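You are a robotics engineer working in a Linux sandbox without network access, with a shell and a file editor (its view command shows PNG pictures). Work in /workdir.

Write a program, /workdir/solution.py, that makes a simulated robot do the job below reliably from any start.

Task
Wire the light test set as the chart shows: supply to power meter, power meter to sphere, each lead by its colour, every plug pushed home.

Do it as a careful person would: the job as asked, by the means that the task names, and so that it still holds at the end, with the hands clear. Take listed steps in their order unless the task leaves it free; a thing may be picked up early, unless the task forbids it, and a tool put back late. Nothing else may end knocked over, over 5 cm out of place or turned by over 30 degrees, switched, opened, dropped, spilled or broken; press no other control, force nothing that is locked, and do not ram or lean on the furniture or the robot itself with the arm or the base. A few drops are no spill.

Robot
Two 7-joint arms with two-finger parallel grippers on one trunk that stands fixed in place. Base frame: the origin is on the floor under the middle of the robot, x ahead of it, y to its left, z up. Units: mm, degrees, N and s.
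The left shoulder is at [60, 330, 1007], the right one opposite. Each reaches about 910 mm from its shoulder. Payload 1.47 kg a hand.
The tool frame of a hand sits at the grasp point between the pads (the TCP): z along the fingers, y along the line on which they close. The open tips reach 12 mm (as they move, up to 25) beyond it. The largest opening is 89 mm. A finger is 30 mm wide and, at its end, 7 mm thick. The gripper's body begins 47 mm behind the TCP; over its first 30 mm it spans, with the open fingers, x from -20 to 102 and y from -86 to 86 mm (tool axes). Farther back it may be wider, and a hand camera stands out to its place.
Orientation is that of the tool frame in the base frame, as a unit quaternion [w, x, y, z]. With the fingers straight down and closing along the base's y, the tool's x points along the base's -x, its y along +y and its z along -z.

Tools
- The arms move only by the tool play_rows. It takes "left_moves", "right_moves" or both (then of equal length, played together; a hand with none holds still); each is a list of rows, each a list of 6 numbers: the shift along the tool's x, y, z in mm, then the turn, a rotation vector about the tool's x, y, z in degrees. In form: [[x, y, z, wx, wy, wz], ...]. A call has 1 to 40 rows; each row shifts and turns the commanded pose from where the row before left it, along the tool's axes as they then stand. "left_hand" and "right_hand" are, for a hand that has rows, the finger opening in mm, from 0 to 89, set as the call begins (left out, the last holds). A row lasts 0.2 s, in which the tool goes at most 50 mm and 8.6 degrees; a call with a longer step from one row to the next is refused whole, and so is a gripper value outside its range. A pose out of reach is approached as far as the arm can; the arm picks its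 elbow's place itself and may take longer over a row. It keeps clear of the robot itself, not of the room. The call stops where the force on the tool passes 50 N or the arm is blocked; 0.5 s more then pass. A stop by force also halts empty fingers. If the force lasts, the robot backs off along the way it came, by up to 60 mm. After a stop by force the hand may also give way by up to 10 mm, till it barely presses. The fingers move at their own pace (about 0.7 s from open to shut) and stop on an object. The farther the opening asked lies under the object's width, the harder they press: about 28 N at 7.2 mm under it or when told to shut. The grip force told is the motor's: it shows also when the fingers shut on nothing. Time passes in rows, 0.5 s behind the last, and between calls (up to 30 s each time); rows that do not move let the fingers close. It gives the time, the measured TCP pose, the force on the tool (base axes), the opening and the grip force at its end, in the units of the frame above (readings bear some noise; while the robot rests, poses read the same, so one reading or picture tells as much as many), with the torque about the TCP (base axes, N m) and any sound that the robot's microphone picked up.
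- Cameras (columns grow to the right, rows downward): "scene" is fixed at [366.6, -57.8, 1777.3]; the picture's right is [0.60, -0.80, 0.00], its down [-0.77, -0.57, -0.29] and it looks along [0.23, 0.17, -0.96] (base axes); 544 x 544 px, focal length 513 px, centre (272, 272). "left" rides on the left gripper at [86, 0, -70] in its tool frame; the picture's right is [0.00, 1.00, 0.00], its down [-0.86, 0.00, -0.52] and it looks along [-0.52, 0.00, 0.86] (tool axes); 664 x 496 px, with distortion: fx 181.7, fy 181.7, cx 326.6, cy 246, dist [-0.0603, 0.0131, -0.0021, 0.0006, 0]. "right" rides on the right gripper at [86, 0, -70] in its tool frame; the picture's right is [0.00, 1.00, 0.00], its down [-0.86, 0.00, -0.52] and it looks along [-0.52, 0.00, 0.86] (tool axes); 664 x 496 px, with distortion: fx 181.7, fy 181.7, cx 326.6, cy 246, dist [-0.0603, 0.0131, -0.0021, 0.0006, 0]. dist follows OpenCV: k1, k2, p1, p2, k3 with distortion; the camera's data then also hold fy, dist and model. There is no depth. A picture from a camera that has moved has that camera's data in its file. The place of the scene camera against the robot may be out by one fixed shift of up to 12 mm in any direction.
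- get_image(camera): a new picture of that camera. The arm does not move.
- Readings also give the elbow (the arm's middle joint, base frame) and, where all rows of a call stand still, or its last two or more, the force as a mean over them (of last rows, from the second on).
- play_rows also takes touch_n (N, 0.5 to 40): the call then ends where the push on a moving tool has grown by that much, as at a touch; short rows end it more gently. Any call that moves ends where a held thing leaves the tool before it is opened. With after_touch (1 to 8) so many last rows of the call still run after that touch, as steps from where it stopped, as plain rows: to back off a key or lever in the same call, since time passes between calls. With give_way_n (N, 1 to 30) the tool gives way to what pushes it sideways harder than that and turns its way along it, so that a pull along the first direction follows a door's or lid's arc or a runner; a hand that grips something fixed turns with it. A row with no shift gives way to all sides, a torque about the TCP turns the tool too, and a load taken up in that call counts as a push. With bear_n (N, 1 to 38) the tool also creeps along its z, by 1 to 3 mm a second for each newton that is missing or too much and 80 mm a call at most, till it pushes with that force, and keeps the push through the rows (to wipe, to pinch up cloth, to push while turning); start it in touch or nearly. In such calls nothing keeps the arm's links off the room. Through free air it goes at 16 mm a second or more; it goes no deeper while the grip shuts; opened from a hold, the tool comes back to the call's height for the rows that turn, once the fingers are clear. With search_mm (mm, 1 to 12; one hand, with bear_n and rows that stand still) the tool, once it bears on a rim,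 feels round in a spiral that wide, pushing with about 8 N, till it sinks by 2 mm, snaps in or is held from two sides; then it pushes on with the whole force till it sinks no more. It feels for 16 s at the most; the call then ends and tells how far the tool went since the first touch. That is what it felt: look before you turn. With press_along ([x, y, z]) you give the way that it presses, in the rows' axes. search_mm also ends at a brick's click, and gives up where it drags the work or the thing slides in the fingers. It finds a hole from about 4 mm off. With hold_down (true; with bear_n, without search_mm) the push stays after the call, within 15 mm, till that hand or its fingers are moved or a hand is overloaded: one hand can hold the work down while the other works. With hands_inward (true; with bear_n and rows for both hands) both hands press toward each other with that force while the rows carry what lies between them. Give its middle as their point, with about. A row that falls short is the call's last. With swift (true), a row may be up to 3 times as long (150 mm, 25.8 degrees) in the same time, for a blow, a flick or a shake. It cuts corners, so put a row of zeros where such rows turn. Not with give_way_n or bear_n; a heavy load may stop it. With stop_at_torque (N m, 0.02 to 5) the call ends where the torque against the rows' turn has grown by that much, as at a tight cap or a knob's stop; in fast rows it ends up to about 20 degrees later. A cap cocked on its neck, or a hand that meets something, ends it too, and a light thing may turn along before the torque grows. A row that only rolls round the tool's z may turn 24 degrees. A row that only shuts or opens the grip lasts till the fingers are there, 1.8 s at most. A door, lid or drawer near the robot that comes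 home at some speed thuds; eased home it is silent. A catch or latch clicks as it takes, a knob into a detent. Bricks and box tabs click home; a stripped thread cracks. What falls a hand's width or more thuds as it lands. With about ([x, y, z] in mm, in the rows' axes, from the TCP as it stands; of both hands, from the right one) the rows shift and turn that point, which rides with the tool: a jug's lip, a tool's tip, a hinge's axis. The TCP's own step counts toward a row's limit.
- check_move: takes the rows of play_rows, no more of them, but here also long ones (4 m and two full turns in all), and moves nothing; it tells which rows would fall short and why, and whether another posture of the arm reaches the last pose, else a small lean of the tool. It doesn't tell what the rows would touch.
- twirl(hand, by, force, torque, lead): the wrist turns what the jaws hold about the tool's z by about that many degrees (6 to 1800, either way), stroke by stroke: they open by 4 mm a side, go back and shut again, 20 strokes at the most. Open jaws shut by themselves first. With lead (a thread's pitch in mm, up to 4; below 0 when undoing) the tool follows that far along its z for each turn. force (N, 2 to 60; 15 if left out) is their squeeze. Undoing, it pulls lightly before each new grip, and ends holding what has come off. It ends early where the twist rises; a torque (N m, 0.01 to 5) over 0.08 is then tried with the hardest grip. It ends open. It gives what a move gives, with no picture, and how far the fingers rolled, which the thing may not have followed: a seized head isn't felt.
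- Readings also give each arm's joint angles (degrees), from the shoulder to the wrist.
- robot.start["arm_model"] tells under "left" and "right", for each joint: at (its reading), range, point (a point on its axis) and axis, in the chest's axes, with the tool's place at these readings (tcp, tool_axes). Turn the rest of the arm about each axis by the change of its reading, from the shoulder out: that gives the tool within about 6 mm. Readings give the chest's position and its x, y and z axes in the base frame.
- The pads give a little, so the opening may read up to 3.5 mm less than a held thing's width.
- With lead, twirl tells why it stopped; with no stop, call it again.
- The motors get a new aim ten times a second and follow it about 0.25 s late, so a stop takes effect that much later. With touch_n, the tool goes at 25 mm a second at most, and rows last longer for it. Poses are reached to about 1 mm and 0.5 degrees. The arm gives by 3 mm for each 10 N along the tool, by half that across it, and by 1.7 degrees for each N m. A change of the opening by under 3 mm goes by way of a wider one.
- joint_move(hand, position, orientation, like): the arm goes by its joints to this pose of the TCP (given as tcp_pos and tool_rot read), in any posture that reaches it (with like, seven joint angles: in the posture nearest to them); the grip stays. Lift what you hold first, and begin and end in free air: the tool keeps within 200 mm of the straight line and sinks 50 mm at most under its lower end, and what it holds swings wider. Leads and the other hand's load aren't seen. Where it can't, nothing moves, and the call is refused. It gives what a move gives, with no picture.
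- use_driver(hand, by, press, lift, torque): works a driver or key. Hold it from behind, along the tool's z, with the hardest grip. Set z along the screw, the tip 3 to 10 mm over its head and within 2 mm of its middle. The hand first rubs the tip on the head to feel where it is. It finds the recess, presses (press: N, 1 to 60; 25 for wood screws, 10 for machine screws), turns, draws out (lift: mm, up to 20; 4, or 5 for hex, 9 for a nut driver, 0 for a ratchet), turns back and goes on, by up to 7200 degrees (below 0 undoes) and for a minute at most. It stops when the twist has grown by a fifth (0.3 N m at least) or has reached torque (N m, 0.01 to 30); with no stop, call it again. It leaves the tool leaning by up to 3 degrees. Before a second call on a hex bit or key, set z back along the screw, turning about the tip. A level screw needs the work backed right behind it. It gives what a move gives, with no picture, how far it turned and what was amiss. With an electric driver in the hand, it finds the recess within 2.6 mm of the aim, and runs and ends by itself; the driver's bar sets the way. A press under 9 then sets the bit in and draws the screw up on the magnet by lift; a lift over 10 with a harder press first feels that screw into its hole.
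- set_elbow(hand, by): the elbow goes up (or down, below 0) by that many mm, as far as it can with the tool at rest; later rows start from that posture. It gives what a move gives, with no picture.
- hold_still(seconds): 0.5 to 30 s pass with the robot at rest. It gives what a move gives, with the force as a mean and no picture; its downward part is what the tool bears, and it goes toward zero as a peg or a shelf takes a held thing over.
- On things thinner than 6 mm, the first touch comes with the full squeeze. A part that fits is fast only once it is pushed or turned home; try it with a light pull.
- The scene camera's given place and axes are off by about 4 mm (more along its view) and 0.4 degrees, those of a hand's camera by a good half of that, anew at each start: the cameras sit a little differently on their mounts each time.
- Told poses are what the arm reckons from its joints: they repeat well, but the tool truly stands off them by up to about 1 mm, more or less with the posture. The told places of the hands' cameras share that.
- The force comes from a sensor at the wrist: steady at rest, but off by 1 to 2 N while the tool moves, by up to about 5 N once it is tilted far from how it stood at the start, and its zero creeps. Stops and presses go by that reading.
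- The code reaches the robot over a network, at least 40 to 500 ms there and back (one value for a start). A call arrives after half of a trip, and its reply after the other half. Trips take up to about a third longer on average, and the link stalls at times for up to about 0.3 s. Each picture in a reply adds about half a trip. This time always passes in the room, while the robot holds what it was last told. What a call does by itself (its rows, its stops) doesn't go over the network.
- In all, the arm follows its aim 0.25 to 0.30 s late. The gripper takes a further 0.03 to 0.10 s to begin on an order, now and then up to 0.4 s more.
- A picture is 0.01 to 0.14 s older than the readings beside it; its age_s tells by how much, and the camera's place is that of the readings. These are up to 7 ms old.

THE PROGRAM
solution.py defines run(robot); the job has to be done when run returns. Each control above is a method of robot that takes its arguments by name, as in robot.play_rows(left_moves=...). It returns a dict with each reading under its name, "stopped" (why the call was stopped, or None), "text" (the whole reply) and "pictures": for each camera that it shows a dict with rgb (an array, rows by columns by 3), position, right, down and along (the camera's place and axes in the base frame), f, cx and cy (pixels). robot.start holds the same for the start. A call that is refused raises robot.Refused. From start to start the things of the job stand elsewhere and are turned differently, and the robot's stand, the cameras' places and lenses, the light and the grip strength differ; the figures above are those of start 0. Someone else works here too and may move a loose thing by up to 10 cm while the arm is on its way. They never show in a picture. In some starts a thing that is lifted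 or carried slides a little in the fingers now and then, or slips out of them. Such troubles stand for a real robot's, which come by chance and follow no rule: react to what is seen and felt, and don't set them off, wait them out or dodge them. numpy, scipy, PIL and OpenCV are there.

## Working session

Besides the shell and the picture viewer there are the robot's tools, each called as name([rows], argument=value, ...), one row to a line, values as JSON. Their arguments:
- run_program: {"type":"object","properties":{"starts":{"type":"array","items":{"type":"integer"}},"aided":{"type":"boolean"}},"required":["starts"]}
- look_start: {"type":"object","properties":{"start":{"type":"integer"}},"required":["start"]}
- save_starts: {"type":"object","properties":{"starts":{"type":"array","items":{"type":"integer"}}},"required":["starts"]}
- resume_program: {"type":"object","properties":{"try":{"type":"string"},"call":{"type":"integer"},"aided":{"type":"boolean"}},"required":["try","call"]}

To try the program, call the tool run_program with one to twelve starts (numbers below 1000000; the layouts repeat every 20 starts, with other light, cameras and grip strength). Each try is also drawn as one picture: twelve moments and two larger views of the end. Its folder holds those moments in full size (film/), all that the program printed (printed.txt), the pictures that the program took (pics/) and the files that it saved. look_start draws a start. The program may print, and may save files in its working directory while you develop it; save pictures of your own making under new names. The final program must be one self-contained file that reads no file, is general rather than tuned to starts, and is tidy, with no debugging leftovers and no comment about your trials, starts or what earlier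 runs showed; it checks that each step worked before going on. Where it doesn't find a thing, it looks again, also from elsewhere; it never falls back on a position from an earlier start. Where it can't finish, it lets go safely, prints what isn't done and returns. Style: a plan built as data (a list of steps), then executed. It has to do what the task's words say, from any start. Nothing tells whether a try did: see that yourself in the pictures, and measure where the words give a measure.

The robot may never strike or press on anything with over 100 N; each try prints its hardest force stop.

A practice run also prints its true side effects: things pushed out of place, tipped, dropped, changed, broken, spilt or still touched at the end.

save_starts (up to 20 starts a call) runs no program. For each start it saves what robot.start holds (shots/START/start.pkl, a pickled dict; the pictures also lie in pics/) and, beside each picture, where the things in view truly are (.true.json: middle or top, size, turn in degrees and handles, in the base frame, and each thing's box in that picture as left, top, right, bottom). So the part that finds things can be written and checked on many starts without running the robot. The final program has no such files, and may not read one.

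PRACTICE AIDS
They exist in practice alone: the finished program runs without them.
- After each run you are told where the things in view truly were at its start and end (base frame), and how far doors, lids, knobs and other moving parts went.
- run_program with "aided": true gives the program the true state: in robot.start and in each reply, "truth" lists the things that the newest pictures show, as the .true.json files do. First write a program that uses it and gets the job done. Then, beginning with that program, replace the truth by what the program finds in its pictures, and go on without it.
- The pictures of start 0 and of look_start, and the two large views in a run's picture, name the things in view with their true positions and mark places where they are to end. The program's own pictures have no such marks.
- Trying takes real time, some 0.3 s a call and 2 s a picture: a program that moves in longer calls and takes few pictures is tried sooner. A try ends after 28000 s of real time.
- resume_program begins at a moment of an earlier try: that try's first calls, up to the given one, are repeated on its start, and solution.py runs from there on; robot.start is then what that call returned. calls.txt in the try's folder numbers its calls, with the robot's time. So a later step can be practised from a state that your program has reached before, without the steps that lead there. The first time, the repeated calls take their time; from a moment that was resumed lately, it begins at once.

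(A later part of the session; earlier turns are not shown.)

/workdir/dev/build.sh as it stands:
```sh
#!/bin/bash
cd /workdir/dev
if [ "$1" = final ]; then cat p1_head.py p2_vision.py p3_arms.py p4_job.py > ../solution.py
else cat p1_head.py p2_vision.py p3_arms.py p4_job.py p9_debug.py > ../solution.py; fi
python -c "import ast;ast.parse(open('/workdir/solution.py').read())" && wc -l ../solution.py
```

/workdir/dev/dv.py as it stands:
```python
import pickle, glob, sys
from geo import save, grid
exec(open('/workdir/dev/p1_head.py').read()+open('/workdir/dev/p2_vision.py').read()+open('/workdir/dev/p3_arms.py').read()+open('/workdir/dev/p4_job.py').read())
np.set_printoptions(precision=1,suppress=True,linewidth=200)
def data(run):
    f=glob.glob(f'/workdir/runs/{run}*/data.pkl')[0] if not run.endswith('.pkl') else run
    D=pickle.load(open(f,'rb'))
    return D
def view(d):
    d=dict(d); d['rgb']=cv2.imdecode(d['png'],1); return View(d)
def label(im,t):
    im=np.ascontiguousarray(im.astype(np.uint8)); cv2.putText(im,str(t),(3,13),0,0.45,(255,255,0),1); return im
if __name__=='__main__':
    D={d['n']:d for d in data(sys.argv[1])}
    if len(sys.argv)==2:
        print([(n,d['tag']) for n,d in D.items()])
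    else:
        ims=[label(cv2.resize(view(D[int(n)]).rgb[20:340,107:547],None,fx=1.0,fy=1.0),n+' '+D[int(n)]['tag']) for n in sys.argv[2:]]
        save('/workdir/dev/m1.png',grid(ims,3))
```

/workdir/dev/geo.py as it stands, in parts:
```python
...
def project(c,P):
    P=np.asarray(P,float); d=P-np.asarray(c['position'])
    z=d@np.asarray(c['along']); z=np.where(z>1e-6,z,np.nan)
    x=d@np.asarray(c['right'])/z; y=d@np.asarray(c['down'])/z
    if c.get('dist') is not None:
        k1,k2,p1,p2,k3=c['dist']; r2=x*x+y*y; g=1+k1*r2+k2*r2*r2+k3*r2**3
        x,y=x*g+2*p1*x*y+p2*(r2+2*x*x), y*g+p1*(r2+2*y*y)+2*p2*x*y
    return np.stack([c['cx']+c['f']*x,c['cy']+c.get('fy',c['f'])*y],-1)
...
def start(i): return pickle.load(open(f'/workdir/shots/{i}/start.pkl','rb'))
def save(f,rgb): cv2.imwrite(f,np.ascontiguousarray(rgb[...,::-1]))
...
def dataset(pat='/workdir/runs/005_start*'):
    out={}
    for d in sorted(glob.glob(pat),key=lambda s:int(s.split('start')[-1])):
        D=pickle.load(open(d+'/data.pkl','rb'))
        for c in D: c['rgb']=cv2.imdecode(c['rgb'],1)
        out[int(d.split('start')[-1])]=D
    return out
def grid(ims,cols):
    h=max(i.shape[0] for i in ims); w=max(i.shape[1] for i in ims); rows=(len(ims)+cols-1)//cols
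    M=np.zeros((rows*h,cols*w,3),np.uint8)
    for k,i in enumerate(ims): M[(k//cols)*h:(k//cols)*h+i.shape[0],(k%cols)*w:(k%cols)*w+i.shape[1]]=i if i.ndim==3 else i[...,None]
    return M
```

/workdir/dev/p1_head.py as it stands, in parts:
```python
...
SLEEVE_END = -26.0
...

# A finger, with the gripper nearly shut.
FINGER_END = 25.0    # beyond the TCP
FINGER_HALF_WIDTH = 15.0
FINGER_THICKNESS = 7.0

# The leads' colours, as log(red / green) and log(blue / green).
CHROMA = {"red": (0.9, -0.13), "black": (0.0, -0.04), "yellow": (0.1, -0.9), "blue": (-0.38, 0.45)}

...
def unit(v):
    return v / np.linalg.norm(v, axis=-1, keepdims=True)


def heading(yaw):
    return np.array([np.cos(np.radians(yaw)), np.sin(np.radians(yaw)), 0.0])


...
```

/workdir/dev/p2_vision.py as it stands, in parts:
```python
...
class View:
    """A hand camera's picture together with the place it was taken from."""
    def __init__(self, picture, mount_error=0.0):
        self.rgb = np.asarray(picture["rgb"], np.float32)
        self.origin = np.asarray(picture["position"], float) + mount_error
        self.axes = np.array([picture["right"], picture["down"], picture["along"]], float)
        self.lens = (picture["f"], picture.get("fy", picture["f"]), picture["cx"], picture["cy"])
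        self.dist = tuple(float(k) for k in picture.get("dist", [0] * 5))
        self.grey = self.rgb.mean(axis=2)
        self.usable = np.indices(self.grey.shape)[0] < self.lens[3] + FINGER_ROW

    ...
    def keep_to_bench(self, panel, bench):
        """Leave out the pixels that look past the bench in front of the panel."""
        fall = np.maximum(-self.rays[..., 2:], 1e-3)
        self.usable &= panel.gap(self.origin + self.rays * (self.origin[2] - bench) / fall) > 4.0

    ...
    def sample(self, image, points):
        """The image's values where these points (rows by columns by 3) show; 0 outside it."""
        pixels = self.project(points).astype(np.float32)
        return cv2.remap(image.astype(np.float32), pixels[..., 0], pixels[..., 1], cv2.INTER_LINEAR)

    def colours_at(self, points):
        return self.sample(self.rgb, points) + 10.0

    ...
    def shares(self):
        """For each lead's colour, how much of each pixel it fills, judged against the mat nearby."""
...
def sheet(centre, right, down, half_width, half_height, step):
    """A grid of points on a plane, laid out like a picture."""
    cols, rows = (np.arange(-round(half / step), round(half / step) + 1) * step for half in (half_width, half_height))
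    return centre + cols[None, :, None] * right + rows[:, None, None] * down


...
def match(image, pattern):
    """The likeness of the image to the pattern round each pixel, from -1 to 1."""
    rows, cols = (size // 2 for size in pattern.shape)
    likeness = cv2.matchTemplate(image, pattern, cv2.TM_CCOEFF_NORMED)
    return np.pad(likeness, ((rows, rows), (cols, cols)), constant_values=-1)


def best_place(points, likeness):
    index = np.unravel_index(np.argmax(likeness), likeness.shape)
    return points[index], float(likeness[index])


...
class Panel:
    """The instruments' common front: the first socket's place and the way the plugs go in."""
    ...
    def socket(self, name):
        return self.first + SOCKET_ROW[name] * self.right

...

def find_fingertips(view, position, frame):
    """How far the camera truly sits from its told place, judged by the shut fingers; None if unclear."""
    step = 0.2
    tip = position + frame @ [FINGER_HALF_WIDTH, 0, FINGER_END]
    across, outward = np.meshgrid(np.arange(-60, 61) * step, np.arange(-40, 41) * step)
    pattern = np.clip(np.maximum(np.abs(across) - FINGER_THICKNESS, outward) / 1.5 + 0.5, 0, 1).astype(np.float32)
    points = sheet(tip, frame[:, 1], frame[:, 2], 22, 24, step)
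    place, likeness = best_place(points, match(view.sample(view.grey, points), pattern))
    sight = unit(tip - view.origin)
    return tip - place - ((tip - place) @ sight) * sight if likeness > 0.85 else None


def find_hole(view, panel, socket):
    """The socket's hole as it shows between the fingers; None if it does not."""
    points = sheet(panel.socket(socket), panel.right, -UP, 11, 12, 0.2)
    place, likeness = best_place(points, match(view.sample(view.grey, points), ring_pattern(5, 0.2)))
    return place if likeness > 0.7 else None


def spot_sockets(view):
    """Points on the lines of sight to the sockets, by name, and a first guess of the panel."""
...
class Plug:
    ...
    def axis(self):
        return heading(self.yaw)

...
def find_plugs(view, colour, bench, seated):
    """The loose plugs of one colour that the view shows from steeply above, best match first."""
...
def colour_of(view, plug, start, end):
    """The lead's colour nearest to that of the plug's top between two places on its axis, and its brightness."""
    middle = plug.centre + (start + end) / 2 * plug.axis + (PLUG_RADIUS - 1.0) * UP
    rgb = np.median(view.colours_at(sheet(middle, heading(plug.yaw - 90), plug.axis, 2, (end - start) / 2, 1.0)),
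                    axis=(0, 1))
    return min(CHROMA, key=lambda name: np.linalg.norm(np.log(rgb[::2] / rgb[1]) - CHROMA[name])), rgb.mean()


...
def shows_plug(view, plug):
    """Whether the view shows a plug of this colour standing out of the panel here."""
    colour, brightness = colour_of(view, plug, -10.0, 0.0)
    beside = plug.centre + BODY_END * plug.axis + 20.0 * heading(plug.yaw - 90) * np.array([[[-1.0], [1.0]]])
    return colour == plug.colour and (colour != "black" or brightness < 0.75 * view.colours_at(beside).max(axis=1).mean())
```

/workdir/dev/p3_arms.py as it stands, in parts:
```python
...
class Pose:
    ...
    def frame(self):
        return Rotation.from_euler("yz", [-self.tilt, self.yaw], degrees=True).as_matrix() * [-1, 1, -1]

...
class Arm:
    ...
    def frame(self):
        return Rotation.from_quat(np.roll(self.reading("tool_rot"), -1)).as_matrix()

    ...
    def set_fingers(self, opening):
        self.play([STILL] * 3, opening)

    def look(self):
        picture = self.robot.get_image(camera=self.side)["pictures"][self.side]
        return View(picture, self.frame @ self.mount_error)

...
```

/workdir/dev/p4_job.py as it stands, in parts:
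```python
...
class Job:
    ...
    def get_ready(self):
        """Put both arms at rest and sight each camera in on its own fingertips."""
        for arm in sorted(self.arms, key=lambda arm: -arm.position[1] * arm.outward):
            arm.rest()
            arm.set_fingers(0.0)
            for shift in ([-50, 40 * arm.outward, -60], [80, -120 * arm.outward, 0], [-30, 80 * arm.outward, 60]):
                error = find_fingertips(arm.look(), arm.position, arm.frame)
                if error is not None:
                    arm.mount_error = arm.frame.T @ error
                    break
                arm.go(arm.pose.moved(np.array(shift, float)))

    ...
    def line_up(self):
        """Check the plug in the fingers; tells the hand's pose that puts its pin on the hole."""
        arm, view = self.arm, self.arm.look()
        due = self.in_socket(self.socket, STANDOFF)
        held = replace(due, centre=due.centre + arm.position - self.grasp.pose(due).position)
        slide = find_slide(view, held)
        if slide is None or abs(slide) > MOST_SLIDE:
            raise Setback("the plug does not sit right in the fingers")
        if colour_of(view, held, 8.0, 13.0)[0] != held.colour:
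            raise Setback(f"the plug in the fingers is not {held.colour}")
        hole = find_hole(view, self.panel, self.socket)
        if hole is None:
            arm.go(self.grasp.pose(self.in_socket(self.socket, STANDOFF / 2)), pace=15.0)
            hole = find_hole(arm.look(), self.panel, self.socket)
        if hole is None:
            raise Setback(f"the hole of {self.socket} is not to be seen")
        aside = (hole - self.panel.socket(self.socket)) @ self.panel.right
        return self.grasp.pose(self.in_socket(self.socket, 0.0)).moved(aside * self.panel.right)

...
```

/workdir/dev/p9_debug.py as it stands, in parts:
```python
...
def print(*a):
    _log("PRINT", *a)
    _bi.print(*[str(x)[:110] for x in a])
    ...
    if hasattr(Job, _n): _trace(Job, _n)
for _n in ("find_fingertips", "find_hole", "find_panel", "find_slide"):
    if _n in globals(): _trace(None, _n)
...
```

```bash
    for number, (name, action, arguments) in enumerate(plan):
        try:
            action(job, *arguments)
        except (Setback, robot.Refused) as setback:
            print(f"Stopped: {setback}. Not done: {'; '.join(step[0] for step in plan[number:])}.")
            return
    print("All four leads are wired as the chart shows.")
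E
python - <<'E'
s=open('/workdir/dev/p1_head.py').read()
s=s.replace("from dataclasses import","from collections import Counter\nfrom dataclasses import")
s=s.replace('''# The sockets from left to right''','''STAGES = [[socket for _, *sockets in stage for socket in sockets] for stage in CHART]
SOCKET_COLOUR = {socket: colour for stage in CHART for colour, *sockets in stage for socket in sockets}
# The sockets from left to right''')
open('/workdir/dev/p1_head.py','w').write(s)
s=open('/workdir/dev/p9_debug.py').read()
s=s.replace('''for _n in ("locate", "firm_grasp", "light_grasp", "sight", "take", "carry", "put_down", "line_up", "push_home", "withdraw", "inspect", "reseat"):''','''for _n in ("locate", "look_again", "firm_hold", "light_hold", "cable_hold", "take", "put_down", "push_home", "inspect", "reseat"):''')
s=s.replace('"find_slide", "shows_plug")','"find_slide")')
s=s.replace('''        if owner is Job: _log(">", name, _short(a[1:]))
''','''        if owner is Job: _log(">", name, a[0].socket, _short(a[1:]) if name in ("take",) else "")
''')
s=s.replace('''socket=fr.f_locals.get("socket"))''','''socket=getattr(job, "socket", None))
    if tag == "line_up": d["colour"] = SOCKET_COLOUR[job.socket]''')
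s=s.replace("wired=dict(job.wired)","wired=set(job.wired)")
s=s.replace('''"J7", r[h + "_joint angles"][6],''','''"J", np.array(r[h + "_joint angles"]).round().astype(int)[[0, 1, 6]],''')
s=s.replace('''_look = Arm.look''','''_itw = in_the_way
def in_the_way(views, points, thing):
    n = _itw(views, points, thing)
    if n: _log("      in_the_way", type(thing).__name__, thing.colour, thing.centre, len(views), n)
    return n
_sp = shows_plug
def shows_plug(view, plug):
    r = _sp(view, plug); _log("      shows", plug.colour, plug.centre, r, colour_of(view, plug, -10.0, 0.0)); return r
_look = Arm.look''')
open('/workdir/dev/p9_debug.py','w').write(s)
E
cat > t_g.py <<'E'
from dv import *
import time
D=data('007_start4')
for d in D:
    if d['tag']=='line_up':
        v=view(d); g=Grasp(26,10); yaw=0.0
        nominal=g.pose(Plug('',np.zeros(3),yaw)); held=Plug(d['colour'],d['tcp']-nominal.position,yaw)
        print(d['colour'],find_slide(v,held),colour_of(v,held,8,13),[find_slide(v,replace(held,centre=held.centre+k*UP)) for k in (-6,-3,3,6)])
P=Panel(np.array([717.6,259.4,780]),0.)
for d in D:
    if d['tag'] in('look_down','sight') and 69<d['n']<125:
        v=view(d); v.keep_to_bench(P,740); t=time.time()
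        seated=[Plug(SOCKET_COLOUR[s],P.socket(s)-20*P.inward,0) for s in d['wired']]
        F=find_plugs(v,'black',740,seated)
        print(d['n'],d['tag'],[(p.centre,round(p.yaw),round(p.misfit,2),in_the_way([v],FIRM_GRASPS[1].room(p),p),len(trace_cable(v,p,150))) for p in F],round(time.time()-t,1),[int(shows_plug(v,Plug(SOCKET_COLOUR[s],P.socket(s)-16*P.inward,0))) for s in SOCKET_ROW])
E
python t_g.py
```

```text
red -2.0000000000000147 ('red', np.float32(119.70345)) [3.49999999999994, 0.7500000000000129, -4.500000000000005, -7.250000000000049]
red -0.7500000000000364 ('red', np.float32(116.1442)) [4.5000000000000115, 2.0000000000000093, -3.499999999999988, -6.250000000000063]
black -2.2499999999999862 ('black', np.float32(74.27344)) [3.000000000000025, 0.49999999999999506, -4.999999999999971, -7.499999999999963]
70 look_down [(array([629.1,  14.8, 747. ]), 18, 0.08, 10, 19)] 0.4 [1, 0, 1, 0, 0, 0, 0, 0]
72 look_down [(array([629.8,  14.4, 747. ]), 13, 0.05, 0, 6), (array([596.7, 108.8, 747. ]), 15, 0.16, 1932, 25)] 0.5 [1, 1, 1, 1, 0, 0, 0, 0]
75 sight [(array([596.8, 108.1, 747. ]), 23, 0.07, 1226, 16), (array([627. ,  13.4, 747. ]), 18, 0.07, 0, 17)] 0.5 [0, 0, 1, 1, 0, 0, 0, 0]
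95 look_down [(array([596.1, 109.6, 747. ]), 12, 0.19, 1785, 14)] 0.4 [1, 0, 1, 1, 0, 0, 0, 0]
97 look_down [(array([596.7, 110.2, 747. ]), 12, 0.16, 1767, 25)] 0.4 [1, 0, 0, 1, 0, 0, 0, 0]
101 look_down [(array([596.9, 106.1, 747. ]), 18, 0.06, 1448, 14)] 0.5 [0, 0, 0, 1, 0, 0, 0, 0]
106 sight [(array([594.6, 109.7, 747. ]), 13, 0.15, 1374, 19)] 0.6 [1, 1, 0, 1, 0, 0, 0, 0]
111 look_down [] 0.3 [1, 0, 1, 1, 0, 0, 0, 0]
113 look_down [] 0.3 [1, 1, 1, 1, 0, 0, 0, 0]
117 look_down [(array([597.7, 107.8, 747. ]), 16, 0.08, 1614, 15)] 0.4 [0, 0, 0, 1, 0, 0, 0, 0]
122 sight [(array([594.8, 109.9, 747. ]), 10, 0.16, 1475, 25)] 0.4 [1, 1, 0, 1, 0, 0, 0, 0]
```

```bash
cd /workdir/dev; cat > t_f.py <<'E'
from dv import *
from geo import dataset
D=dataset(); ims=[]
for s in list(D)[:3]:
    c=D[s][0]; v=View(c); p,R=c['tcp']; K=5
    im=cv2.resize(v.rgb[255:335,225:425],None,fx=K,fy=K,interpolation=cv2.INTER_CUBIC).clip(0,255); im=(255*(im/255)**0.7).astype(np.uint8).copy()
    for sg in (-1,1):
        for x,y,z in product((-15,15),(c['w']/2,c['w']/2+7),(12,-10)):
            uv=(v.project(p+R@[x,sg*y,z])-[225,255]+0.5)*K; cv2.circle(im,tuple(int(k) for k in uv),2,(255,0,0),-1)
    ims.append(im)
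save('m1.png',grid(ims,1))
E
python t_f.py
```

```text
(no output)
```

View /workdir/dev/m1.png

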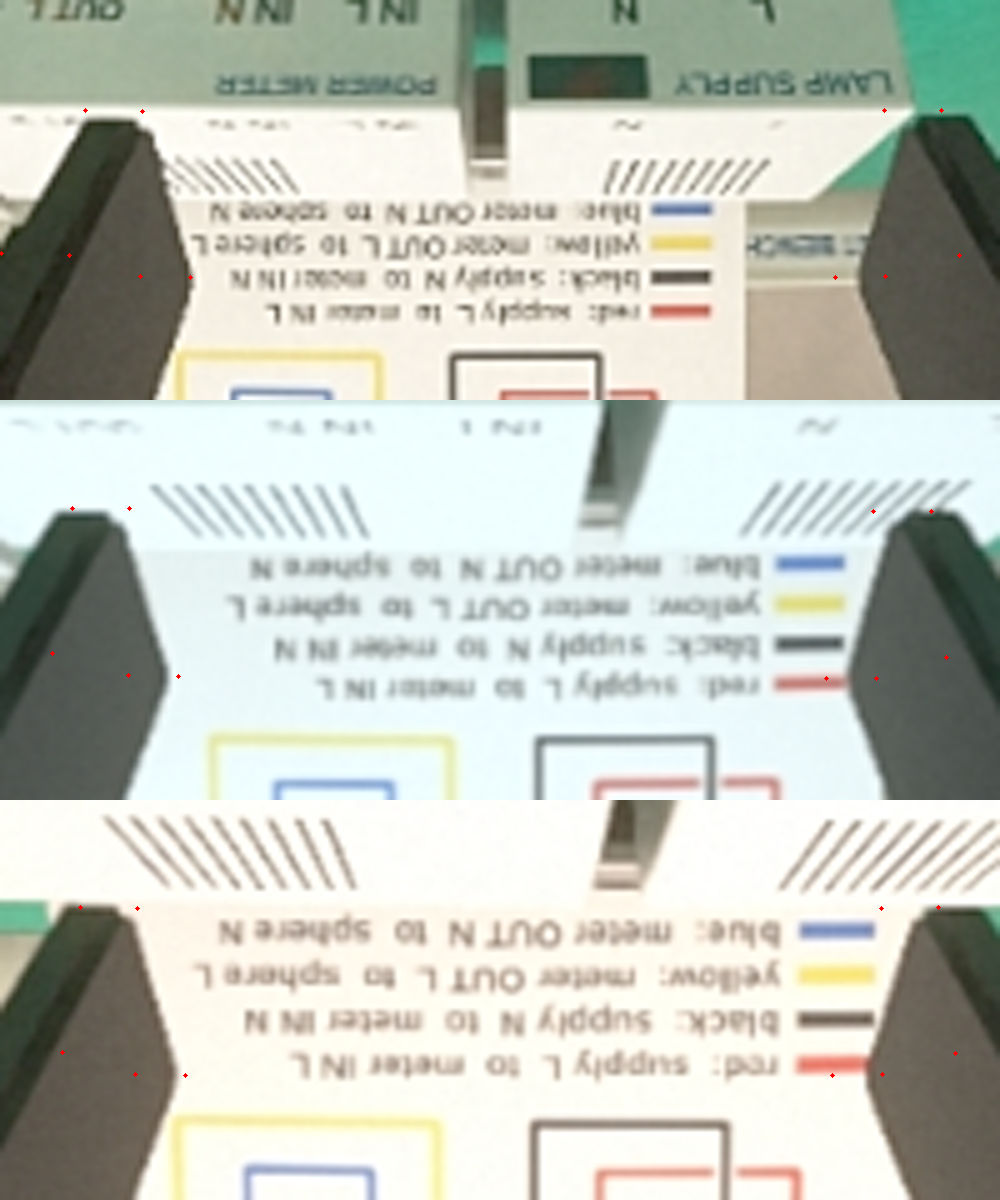

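```bash
cd /workdir/dev; python - <<'E'
s=open('p2_vision.py').read()
a=s.index("def find_fingertips("); b=s.index("def find_hole(")
s=s[:a]+'''def find_mount_error(view, position, frame, width):
    """How far the camera truly sits from its told place, judged by the open fingertips; None if unclear."""
    step, lines, misses = 0.2, [], []
    for side in (-1, 1):
        inner = width / 2 + OPEN_FINGER_GAP
        box = np.array([[-FINGER_HALF_WIDTH, side * inner, -30.0],
                        [FINGER_HALF_WIDTH, side * (inner + FINGER_THICKNESS), OPEN_FINGER_END]])
        tip = position + frame @ [FINGER_HALF_WIDTH - 4.0, side * inner, OPEN_FINGER_END]
        ahead = unit(np.cross(frame[:, 1], tip - view.origin))
        rays = (sheet(tip, frame[:, 1], ahead, 12, 10, step) - view.origin) @ frame
        ends = (box - (view.origin - position) @ frame) / rays[..., None, :]
        beside = ends.min(axis=2).max(axis=2) > ends.max(axis=2).min(axis=2)
        points = sheet(tip, frame[:, 1], ahead, 24, 22, step)
        tone = np.log(view.colours_at(points)[..., 1])
        place, likeness = best_place(points, match(tone, cv2.GaussianBlur(beside.astype(np.float32), (0, 0), 3)))
        if likeness < 0.8:
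            return None
        sight = unit(place - view.origin)
        lines.append(np.eye(3) - np.outer(sight, sight))
        misses.append(lines[-1] @ (tip - view.origin))
    return np.linalg.solve(sum(lines), sum(misses))


'''+s[b:]
a=s.index("def shows_plug(")
s=s[:a]+'''def shows_plug(view, plug):
    """Whether the view shows a plug of this colour, with its cable, standing out of the panel here."""
    tail = sheet(plug.centre + (SLEEVE_END - 6.0) * plug.axis, heading(plug.yaw - 90), plug.axis, 5, 6, 1.0)
    cable = view.sample(view.shares[plug.colour], tail).max(axis=1)
    return colour_of(view, plug, -12.0, -4.0) == plug.colour and np.median(cable) > 0.45
'''
s=s.replace('''between two places on its axis, and its brightness."""''','''between two places on its axis."""''')
s=s.replace("- CHROMA[name])), rgb.mean()","- CHROMA[name]))")
open('p2_vision.py','w').write(s)
s=open('p1_head.py').read()
s=s.replace('''# A finger, with the gripper nearly shut.
FINGER_END = 25.0    # beyond the TCP
''','''# A finger.
FINGER_END = 25.0         # beyond the TCP, with the gripper nearly shut
OPEN_FINGER_END = 12.0    # and wide open
OPEN_FINGER_GAP = 1.2     # by which an open finger then looks farther out than the opening reads
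''')
open('p1_head.py','w').write(s)
s=open('p4_job.py').read()
s=s.replace("colour_of(view, held, 8.0, 13.0)[0]","colour_of(view, held, 8.0, 13.0)")
s=s.replace("            arm.set_fingers(0.0)\n            for shift","            arm.set_fingers(89.0)\n            for shift")
s=s.replace("find_fingertips(arm.look(), arm.position, arm.frame)","find_mount_error(arm.look(), arm.position, arm.frame, arm.width)")
open('p4_job.py','w').write(s)
s=open('p9_debug.py').read()
s=s.replace('"find_fingertips"','"find_mount_error"')
open('p9_debug.py','w').write(s)
E
cat > t_c.py <<'E'
from dv import *
from geo import dataset, start
A=[]
for i in range(20):
    s=start(i)
    for h in ('left','right'):
        v=View(s['pictures'][h]); R=Rotation.from_quat(np.roll(s[h+'_tool_rot'],-1)).as_matrix()
        e=find_mount_error(v,np.array(s[h+'_tcp_pos']),R,s[h+'_gripper_width'])
        if e is not None: A.append(v.axes@e)
A=np.array(A); print(len(A),'cam axes mean',A.mean(0),'std',A.std(0))
D=dataset(); E=[];Q=[]
for s in D:
    for c in D[s]:
        if c['tag']!='survey': continue
        v=View(c); e=find_mount_error(v,*c['tcp'],c['w'])
        if e is None: print(s,'none'); continue
        S,g=spot_sockets(v)
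        def f(x): return np.concatenate([np.cross(Panel(x,0.).socket(n)-v.origin,unit(p-v.origin)) for n,p in S.items()])
        x=optimize.least_squares(f,g,loss='soft_l1').x; true=np.array([565+50*round((x[0]-565)/50),x[1],780])
        need=true-x
        print(s,c['hand'],'need',need[::2],'est',e[::2],'y',round(x[1]+e[1],1)); E.append(need-e)
        for c2 in D[s]:
            if c2['hand']==c['hand'] and c2['tag']=='top':
                v2=View(c2,c2['tcp'][1]@c['tcp'][1].T@e); v2.keep_to_bench(Panel(true,0.),740)
                for col in CHROMA:
                    for p in find_plugs(v2,col,740,[]):
                        T=[np.array(t['centre'])-3*heading(t['yaw']+90) for t in c2['truth'] if t['name']==col+' plug']
                        d=min([p.centre-t for t in T],key=np.linalg.norm,default=None)
                        if d is not None: Q.append(d)
E=np.array(E); print('resid',E.mean(0),E.std(0)); Q=np.array(Q); print(len(Q),Q.mean(0),Q.std(0),np.abs(Q).max(0))
E
python t_c.py
```

```text
40 cam axes mean [ 0.4 -1.1 -1.3] std [1.4 1.5 2.9]
0 left need [ 1.9 -0.1] est [ 0.6 -1.2] y 258.9
0 right need [2.  3.4] est [ 0.4 -0.2] y 259.2
8 left need [ 2.3 -0.9] est [ 2.4 -1.1] y 309.0
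8 right need [2.3 2.4] est [1.9 0.5] y 309.1
9 left need [5.7 0.3] est [ 5.  -1.3] y 310.1
9 right need [-2.   1.6] est [-2.5 -0.4] y 309.6
10 left need [-4.4  0.4] est [-3.3 -1.4] y 160.3
10 right need [-0.7  2.7] est [-1.2  1.2] y 158.3
13 left need [1.2 1.2] est [-0.1 -1.8] y 209.5
13 right need [-1.7  7.1] est [-4.3  5.1] y 210.8
14 left need [-0.4 -1.4] est [-1.9 -2.7] y 159.3
14 right need [-1.1  0.5] est [-2.3 -0.7] y 159.3
16 left need [-1.   1.8] est [-3.  -1.2] y 310.0
16 right need [-0.2  0.2] est [-1.  -0.6] y 309.6
17 left need [2.  2.4] est [2.1 0.2] y 210.1
17 none
18 left need [-2.  -2.4] est [-4.  -1.8] y 158.4
18 right need [-2.3  5. ] est [-5.4  0.7] y 157.0
19 left need [0.2 0.3] est [-0.8 -0.2] y 310.1
19 right need [0.2 1.9] est [-1.1 -0.2] y 309.8
resid [ 1.1 -0.5  1.8] [1.  1.5 1.2]
112 [-1.5 -0.5  0. ] [1.5 1.4 0. ] [11.9  6.4  0. ]
```

```bash
cd /workdir/dev; python - <<'E'
s=open('p2_vision.py').read()
s=s.replace('''picture["cx"], picture["cy"])''','''picture["cx"] - 0.5, picture["cy"] - 0.5)''')
a=s.index("        inner = width / 2 + OPEN_FINGER_GAP"); b=s.index("        ahead = unit(np.cross(frame[:, 1]")
s=s[:a]+'''        box = (np.array(OPEN_FINGER) + [0, width / 2, 0]) * [1, side, 1]
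        tip = position + frame @ [box[1, 0] - 4.0, box[0, 1], box[1, 2]]
'''+s[b:]
open('p2_vision.py','w').write(s)
s=open('p1_head.py').read()
a=s.index("OPEN_FINGER_END"); b=s.index("FINGER_HALF_WIDTH")
s=s[:a]+s[b:]
s=s.replace("FINGER_END = 25.0         #","FINGER_END = 25.0    #")
s=s.replace("FINGER_THICKNESS = 7.0\n","FINGER_THICKNESS = 7.0\n# Two corners of the box that a wide open finger looks like, in the tool's axes; y counts from the opening.\nOPEN_FINGER = ((-14.0, 1.6, -30.0), (14.0, 8.6, 10.8))\n")
open('p1_head.py','w').write(s)
E
python t_c.py | grep -v need; python t_g.py | tail -11 | cut -c1-200; ./build.sh
```

```text
40 cam axes mean [ 0.1 -0.1 -2.8] std [1.4 1.6 3. ]
17 none
resid [ 1.3 -0.1 -0.8] [1.  1.5 1.1]
111 [-0.4 -0.2  0. ] [1.6 1.8 0. ] [11.   8.9  0. ]
70 look_down [(array([629.5,  15.2, 747. ]), 18, 0.08, 10, 19)] 0.3 [1, 0, 1, 0, 0, 0, 0, 0]
72 look_down [(array([630.6,  15. , 747. ]), 14, 0.05, 0, 6), (array([597.5, 109.5, 747. ]), 15, 0.15, 1939, 25)] 0.4 [0, 0, 0, 0, 0, 0, 0, 0]
75 sight [(array([597.1, 108.9, 747. ]), 23, 0.07, 1235, 17), (array([627.4,  13.9, 747. ]), 18, 0.07, 0, 17)] 0.4 [0, 0, 0, 0, 0, 0, 0, 0]
95 look_down [(array([596.5, 110.2, 747. ]), 12, 0.19, 1785, 14)] 0.4 [1, 0, 1, 1, 0, 0, 0, 0]
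97 look_down [(array([597.5, 111. , 747. ]), 12, 0.16, 1769, 25)] 0.4 [0, 0, 0, 0, 0, 0, 0, 0]
101 look_down [(array([597.5, 107.1, 747. ]), 18, 0.06, 1443, 14)] 0.4 [0, 0, 0, 1, 0, 0, 0, 0]
106 sight [(array([595. , 110.3, 747. ]), 13, 0.14, 1376, 19)] 0.5 [0, 0, 0, 0, 0, 0, 0, 0]
111 look_down [] 0.3 [1, 0, 1, 1, 0, 0, 0, 0]
113 look_down [] 0.3 [0, 0, 0, 0, 0, 0, 0, 0]
117 look_down [(array([597.9, 108.6, 747. ]), 16, 0.08, 1617, 15)] 0.4 [0, 0, 0, 1, 0, 0, 0, 0]
122 sight [(array([595.1, 110.4, 747. ]), 10, 0.17, 1480, 25)] 0.4 [0, 0, 0, 0, 0, 0, 0, 0]
1203 ../solution.py
```

```bash
cd /workdir/dev && ls && wc -l p*.py && cat build.sh && cat p1_head.py
```

```text
build.sh
dv.py
explib.py
geo.py
kin.py
m1.png
m2.png
m3.png
m4.png
mont.py
p1_head.py
p2_vision.py
p3_arms.py
p4_job.py
p9_debug.py
t_black.py
t_c.py
t_f.py
t_g.py
t_k.py
t_l.py
t_vision.py
z1.png
z2.png
   75 p1_head.py
  413 p2_vision.py
  156 p3_arms.py
  460 p4_job.py
   99 p9_debug.py
 1203 total
#!/bin/bash
cd /workdir/dev
if [ "$1" = final ]; then cat p1_head.py p2_vision.py p3_arms.py p4_job.py > ../solution.py
else cat p1_head.py p2_vision.py p3_arms.py p4_job.py p9_debug.py > ../solution.py; fi
python -c "import ast;ast.parse(open('/workdir/solution.py').read())" && wc -l ../solution.py
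"""Wire the light test set as its chart shows.

The hand cameras find the row of sockets and the loose plugs. Each plug is
taken from above, lined up with its socket in the hand's picture, felt into the
hole and pushed until it snaps home. Units: mm, degrees, N; base frame.
"""
from collections import Counter
from dataclasses import dataclass, replace
from functools import cached_property, lru_cache
from itertools import product

import cv2
import numpy as np
from scipy import ndimage, optimize
from scipy.spatial.transform import Rotation

# ---------------------------------------------------------------- the test set

# The chart, in the task's two stages: (colour, left socket, right socket).
CHART = (
    (("red", "supply L", "meter IN L"), ("black", "supply N", "meter IN N")),
    (("yellow", "meter OUT L", "sphere L"), ("blue", "meter OUT N", "sphere N")),
)
STAGES = [[socket for _, *sockets in stage for socket in sockets] for stage in CHART]
SOCKET_COLOUR = {socket: colour for stage in CHART for colour, *sockets in stage for socket in sockets}
# The sockets from left to right, with their distance from the first one.
SOCKET_ROW = {
    "supply L": 0, "supply N": 60, "meter IN L": 165, "meter IN N": 220,
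    "meter OUT L": 300, "meter OUT N": 355, "sphere N": 460, "sphere L": 520,
}
SOCKET_HEIGHT = 40.0    # over the bench, as are the next two
CASE_HEIGHT = 105.0
SPHERE_HEIGHT = 200.0
SPHERE_DEPTH = 140.0    # behind the sockets
SPHERE_RADIUS = 96.0
RING_RADIUS = 10.0
HOLE_RADIUS = 2.5

# A plug, measured along its axis from the middle of its body towards the pin.
PLUG_RADIUS = 7.0
BODY_END = 16.0
PIN_END = 32.0
SLEEVE_END = -26.0
SLEEVE_RADIUS = 3.9
CABLE_RADIUS = 2.0

# A finger.
FINGER_END = 25.0    # beyond the TCP, with the gripper nearly shut
FINGER_HALF_WIDTH = 15.0
FINGER_THICKNESS = 7.0
# Two corners of the box that a wide open finger looks like, in the tool's axes; y counts from the opening.
OPEN_FINGER = ((-14.0, 1.6, -30.0), (14.0, 8.6, 10.8))

# The leads' colours, as log(red / green) and log(blue / green).
CHROMA = {"red": (0.9, -0.13), "black": (0.0, -0.04), "yellow": (0.1, -0.9), "blue": (-0.38, 0.45)}

UP = np.array([0.0, 0.0, 1.0])


class Setback(Exception):
    """A step did not work out; the text says what was seen or felt."""


def unit(v):
    return v / np.linalg.norm(v, axis=-1, keepdims=True)


def heading(yaw):
    return np.array([np.cos(np.radians(yaw)), np.sin(np.radians(yaw)), 0.0])


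def wrap(angle):
    return (angle + 180.0) % 360.0 - 180.0
```

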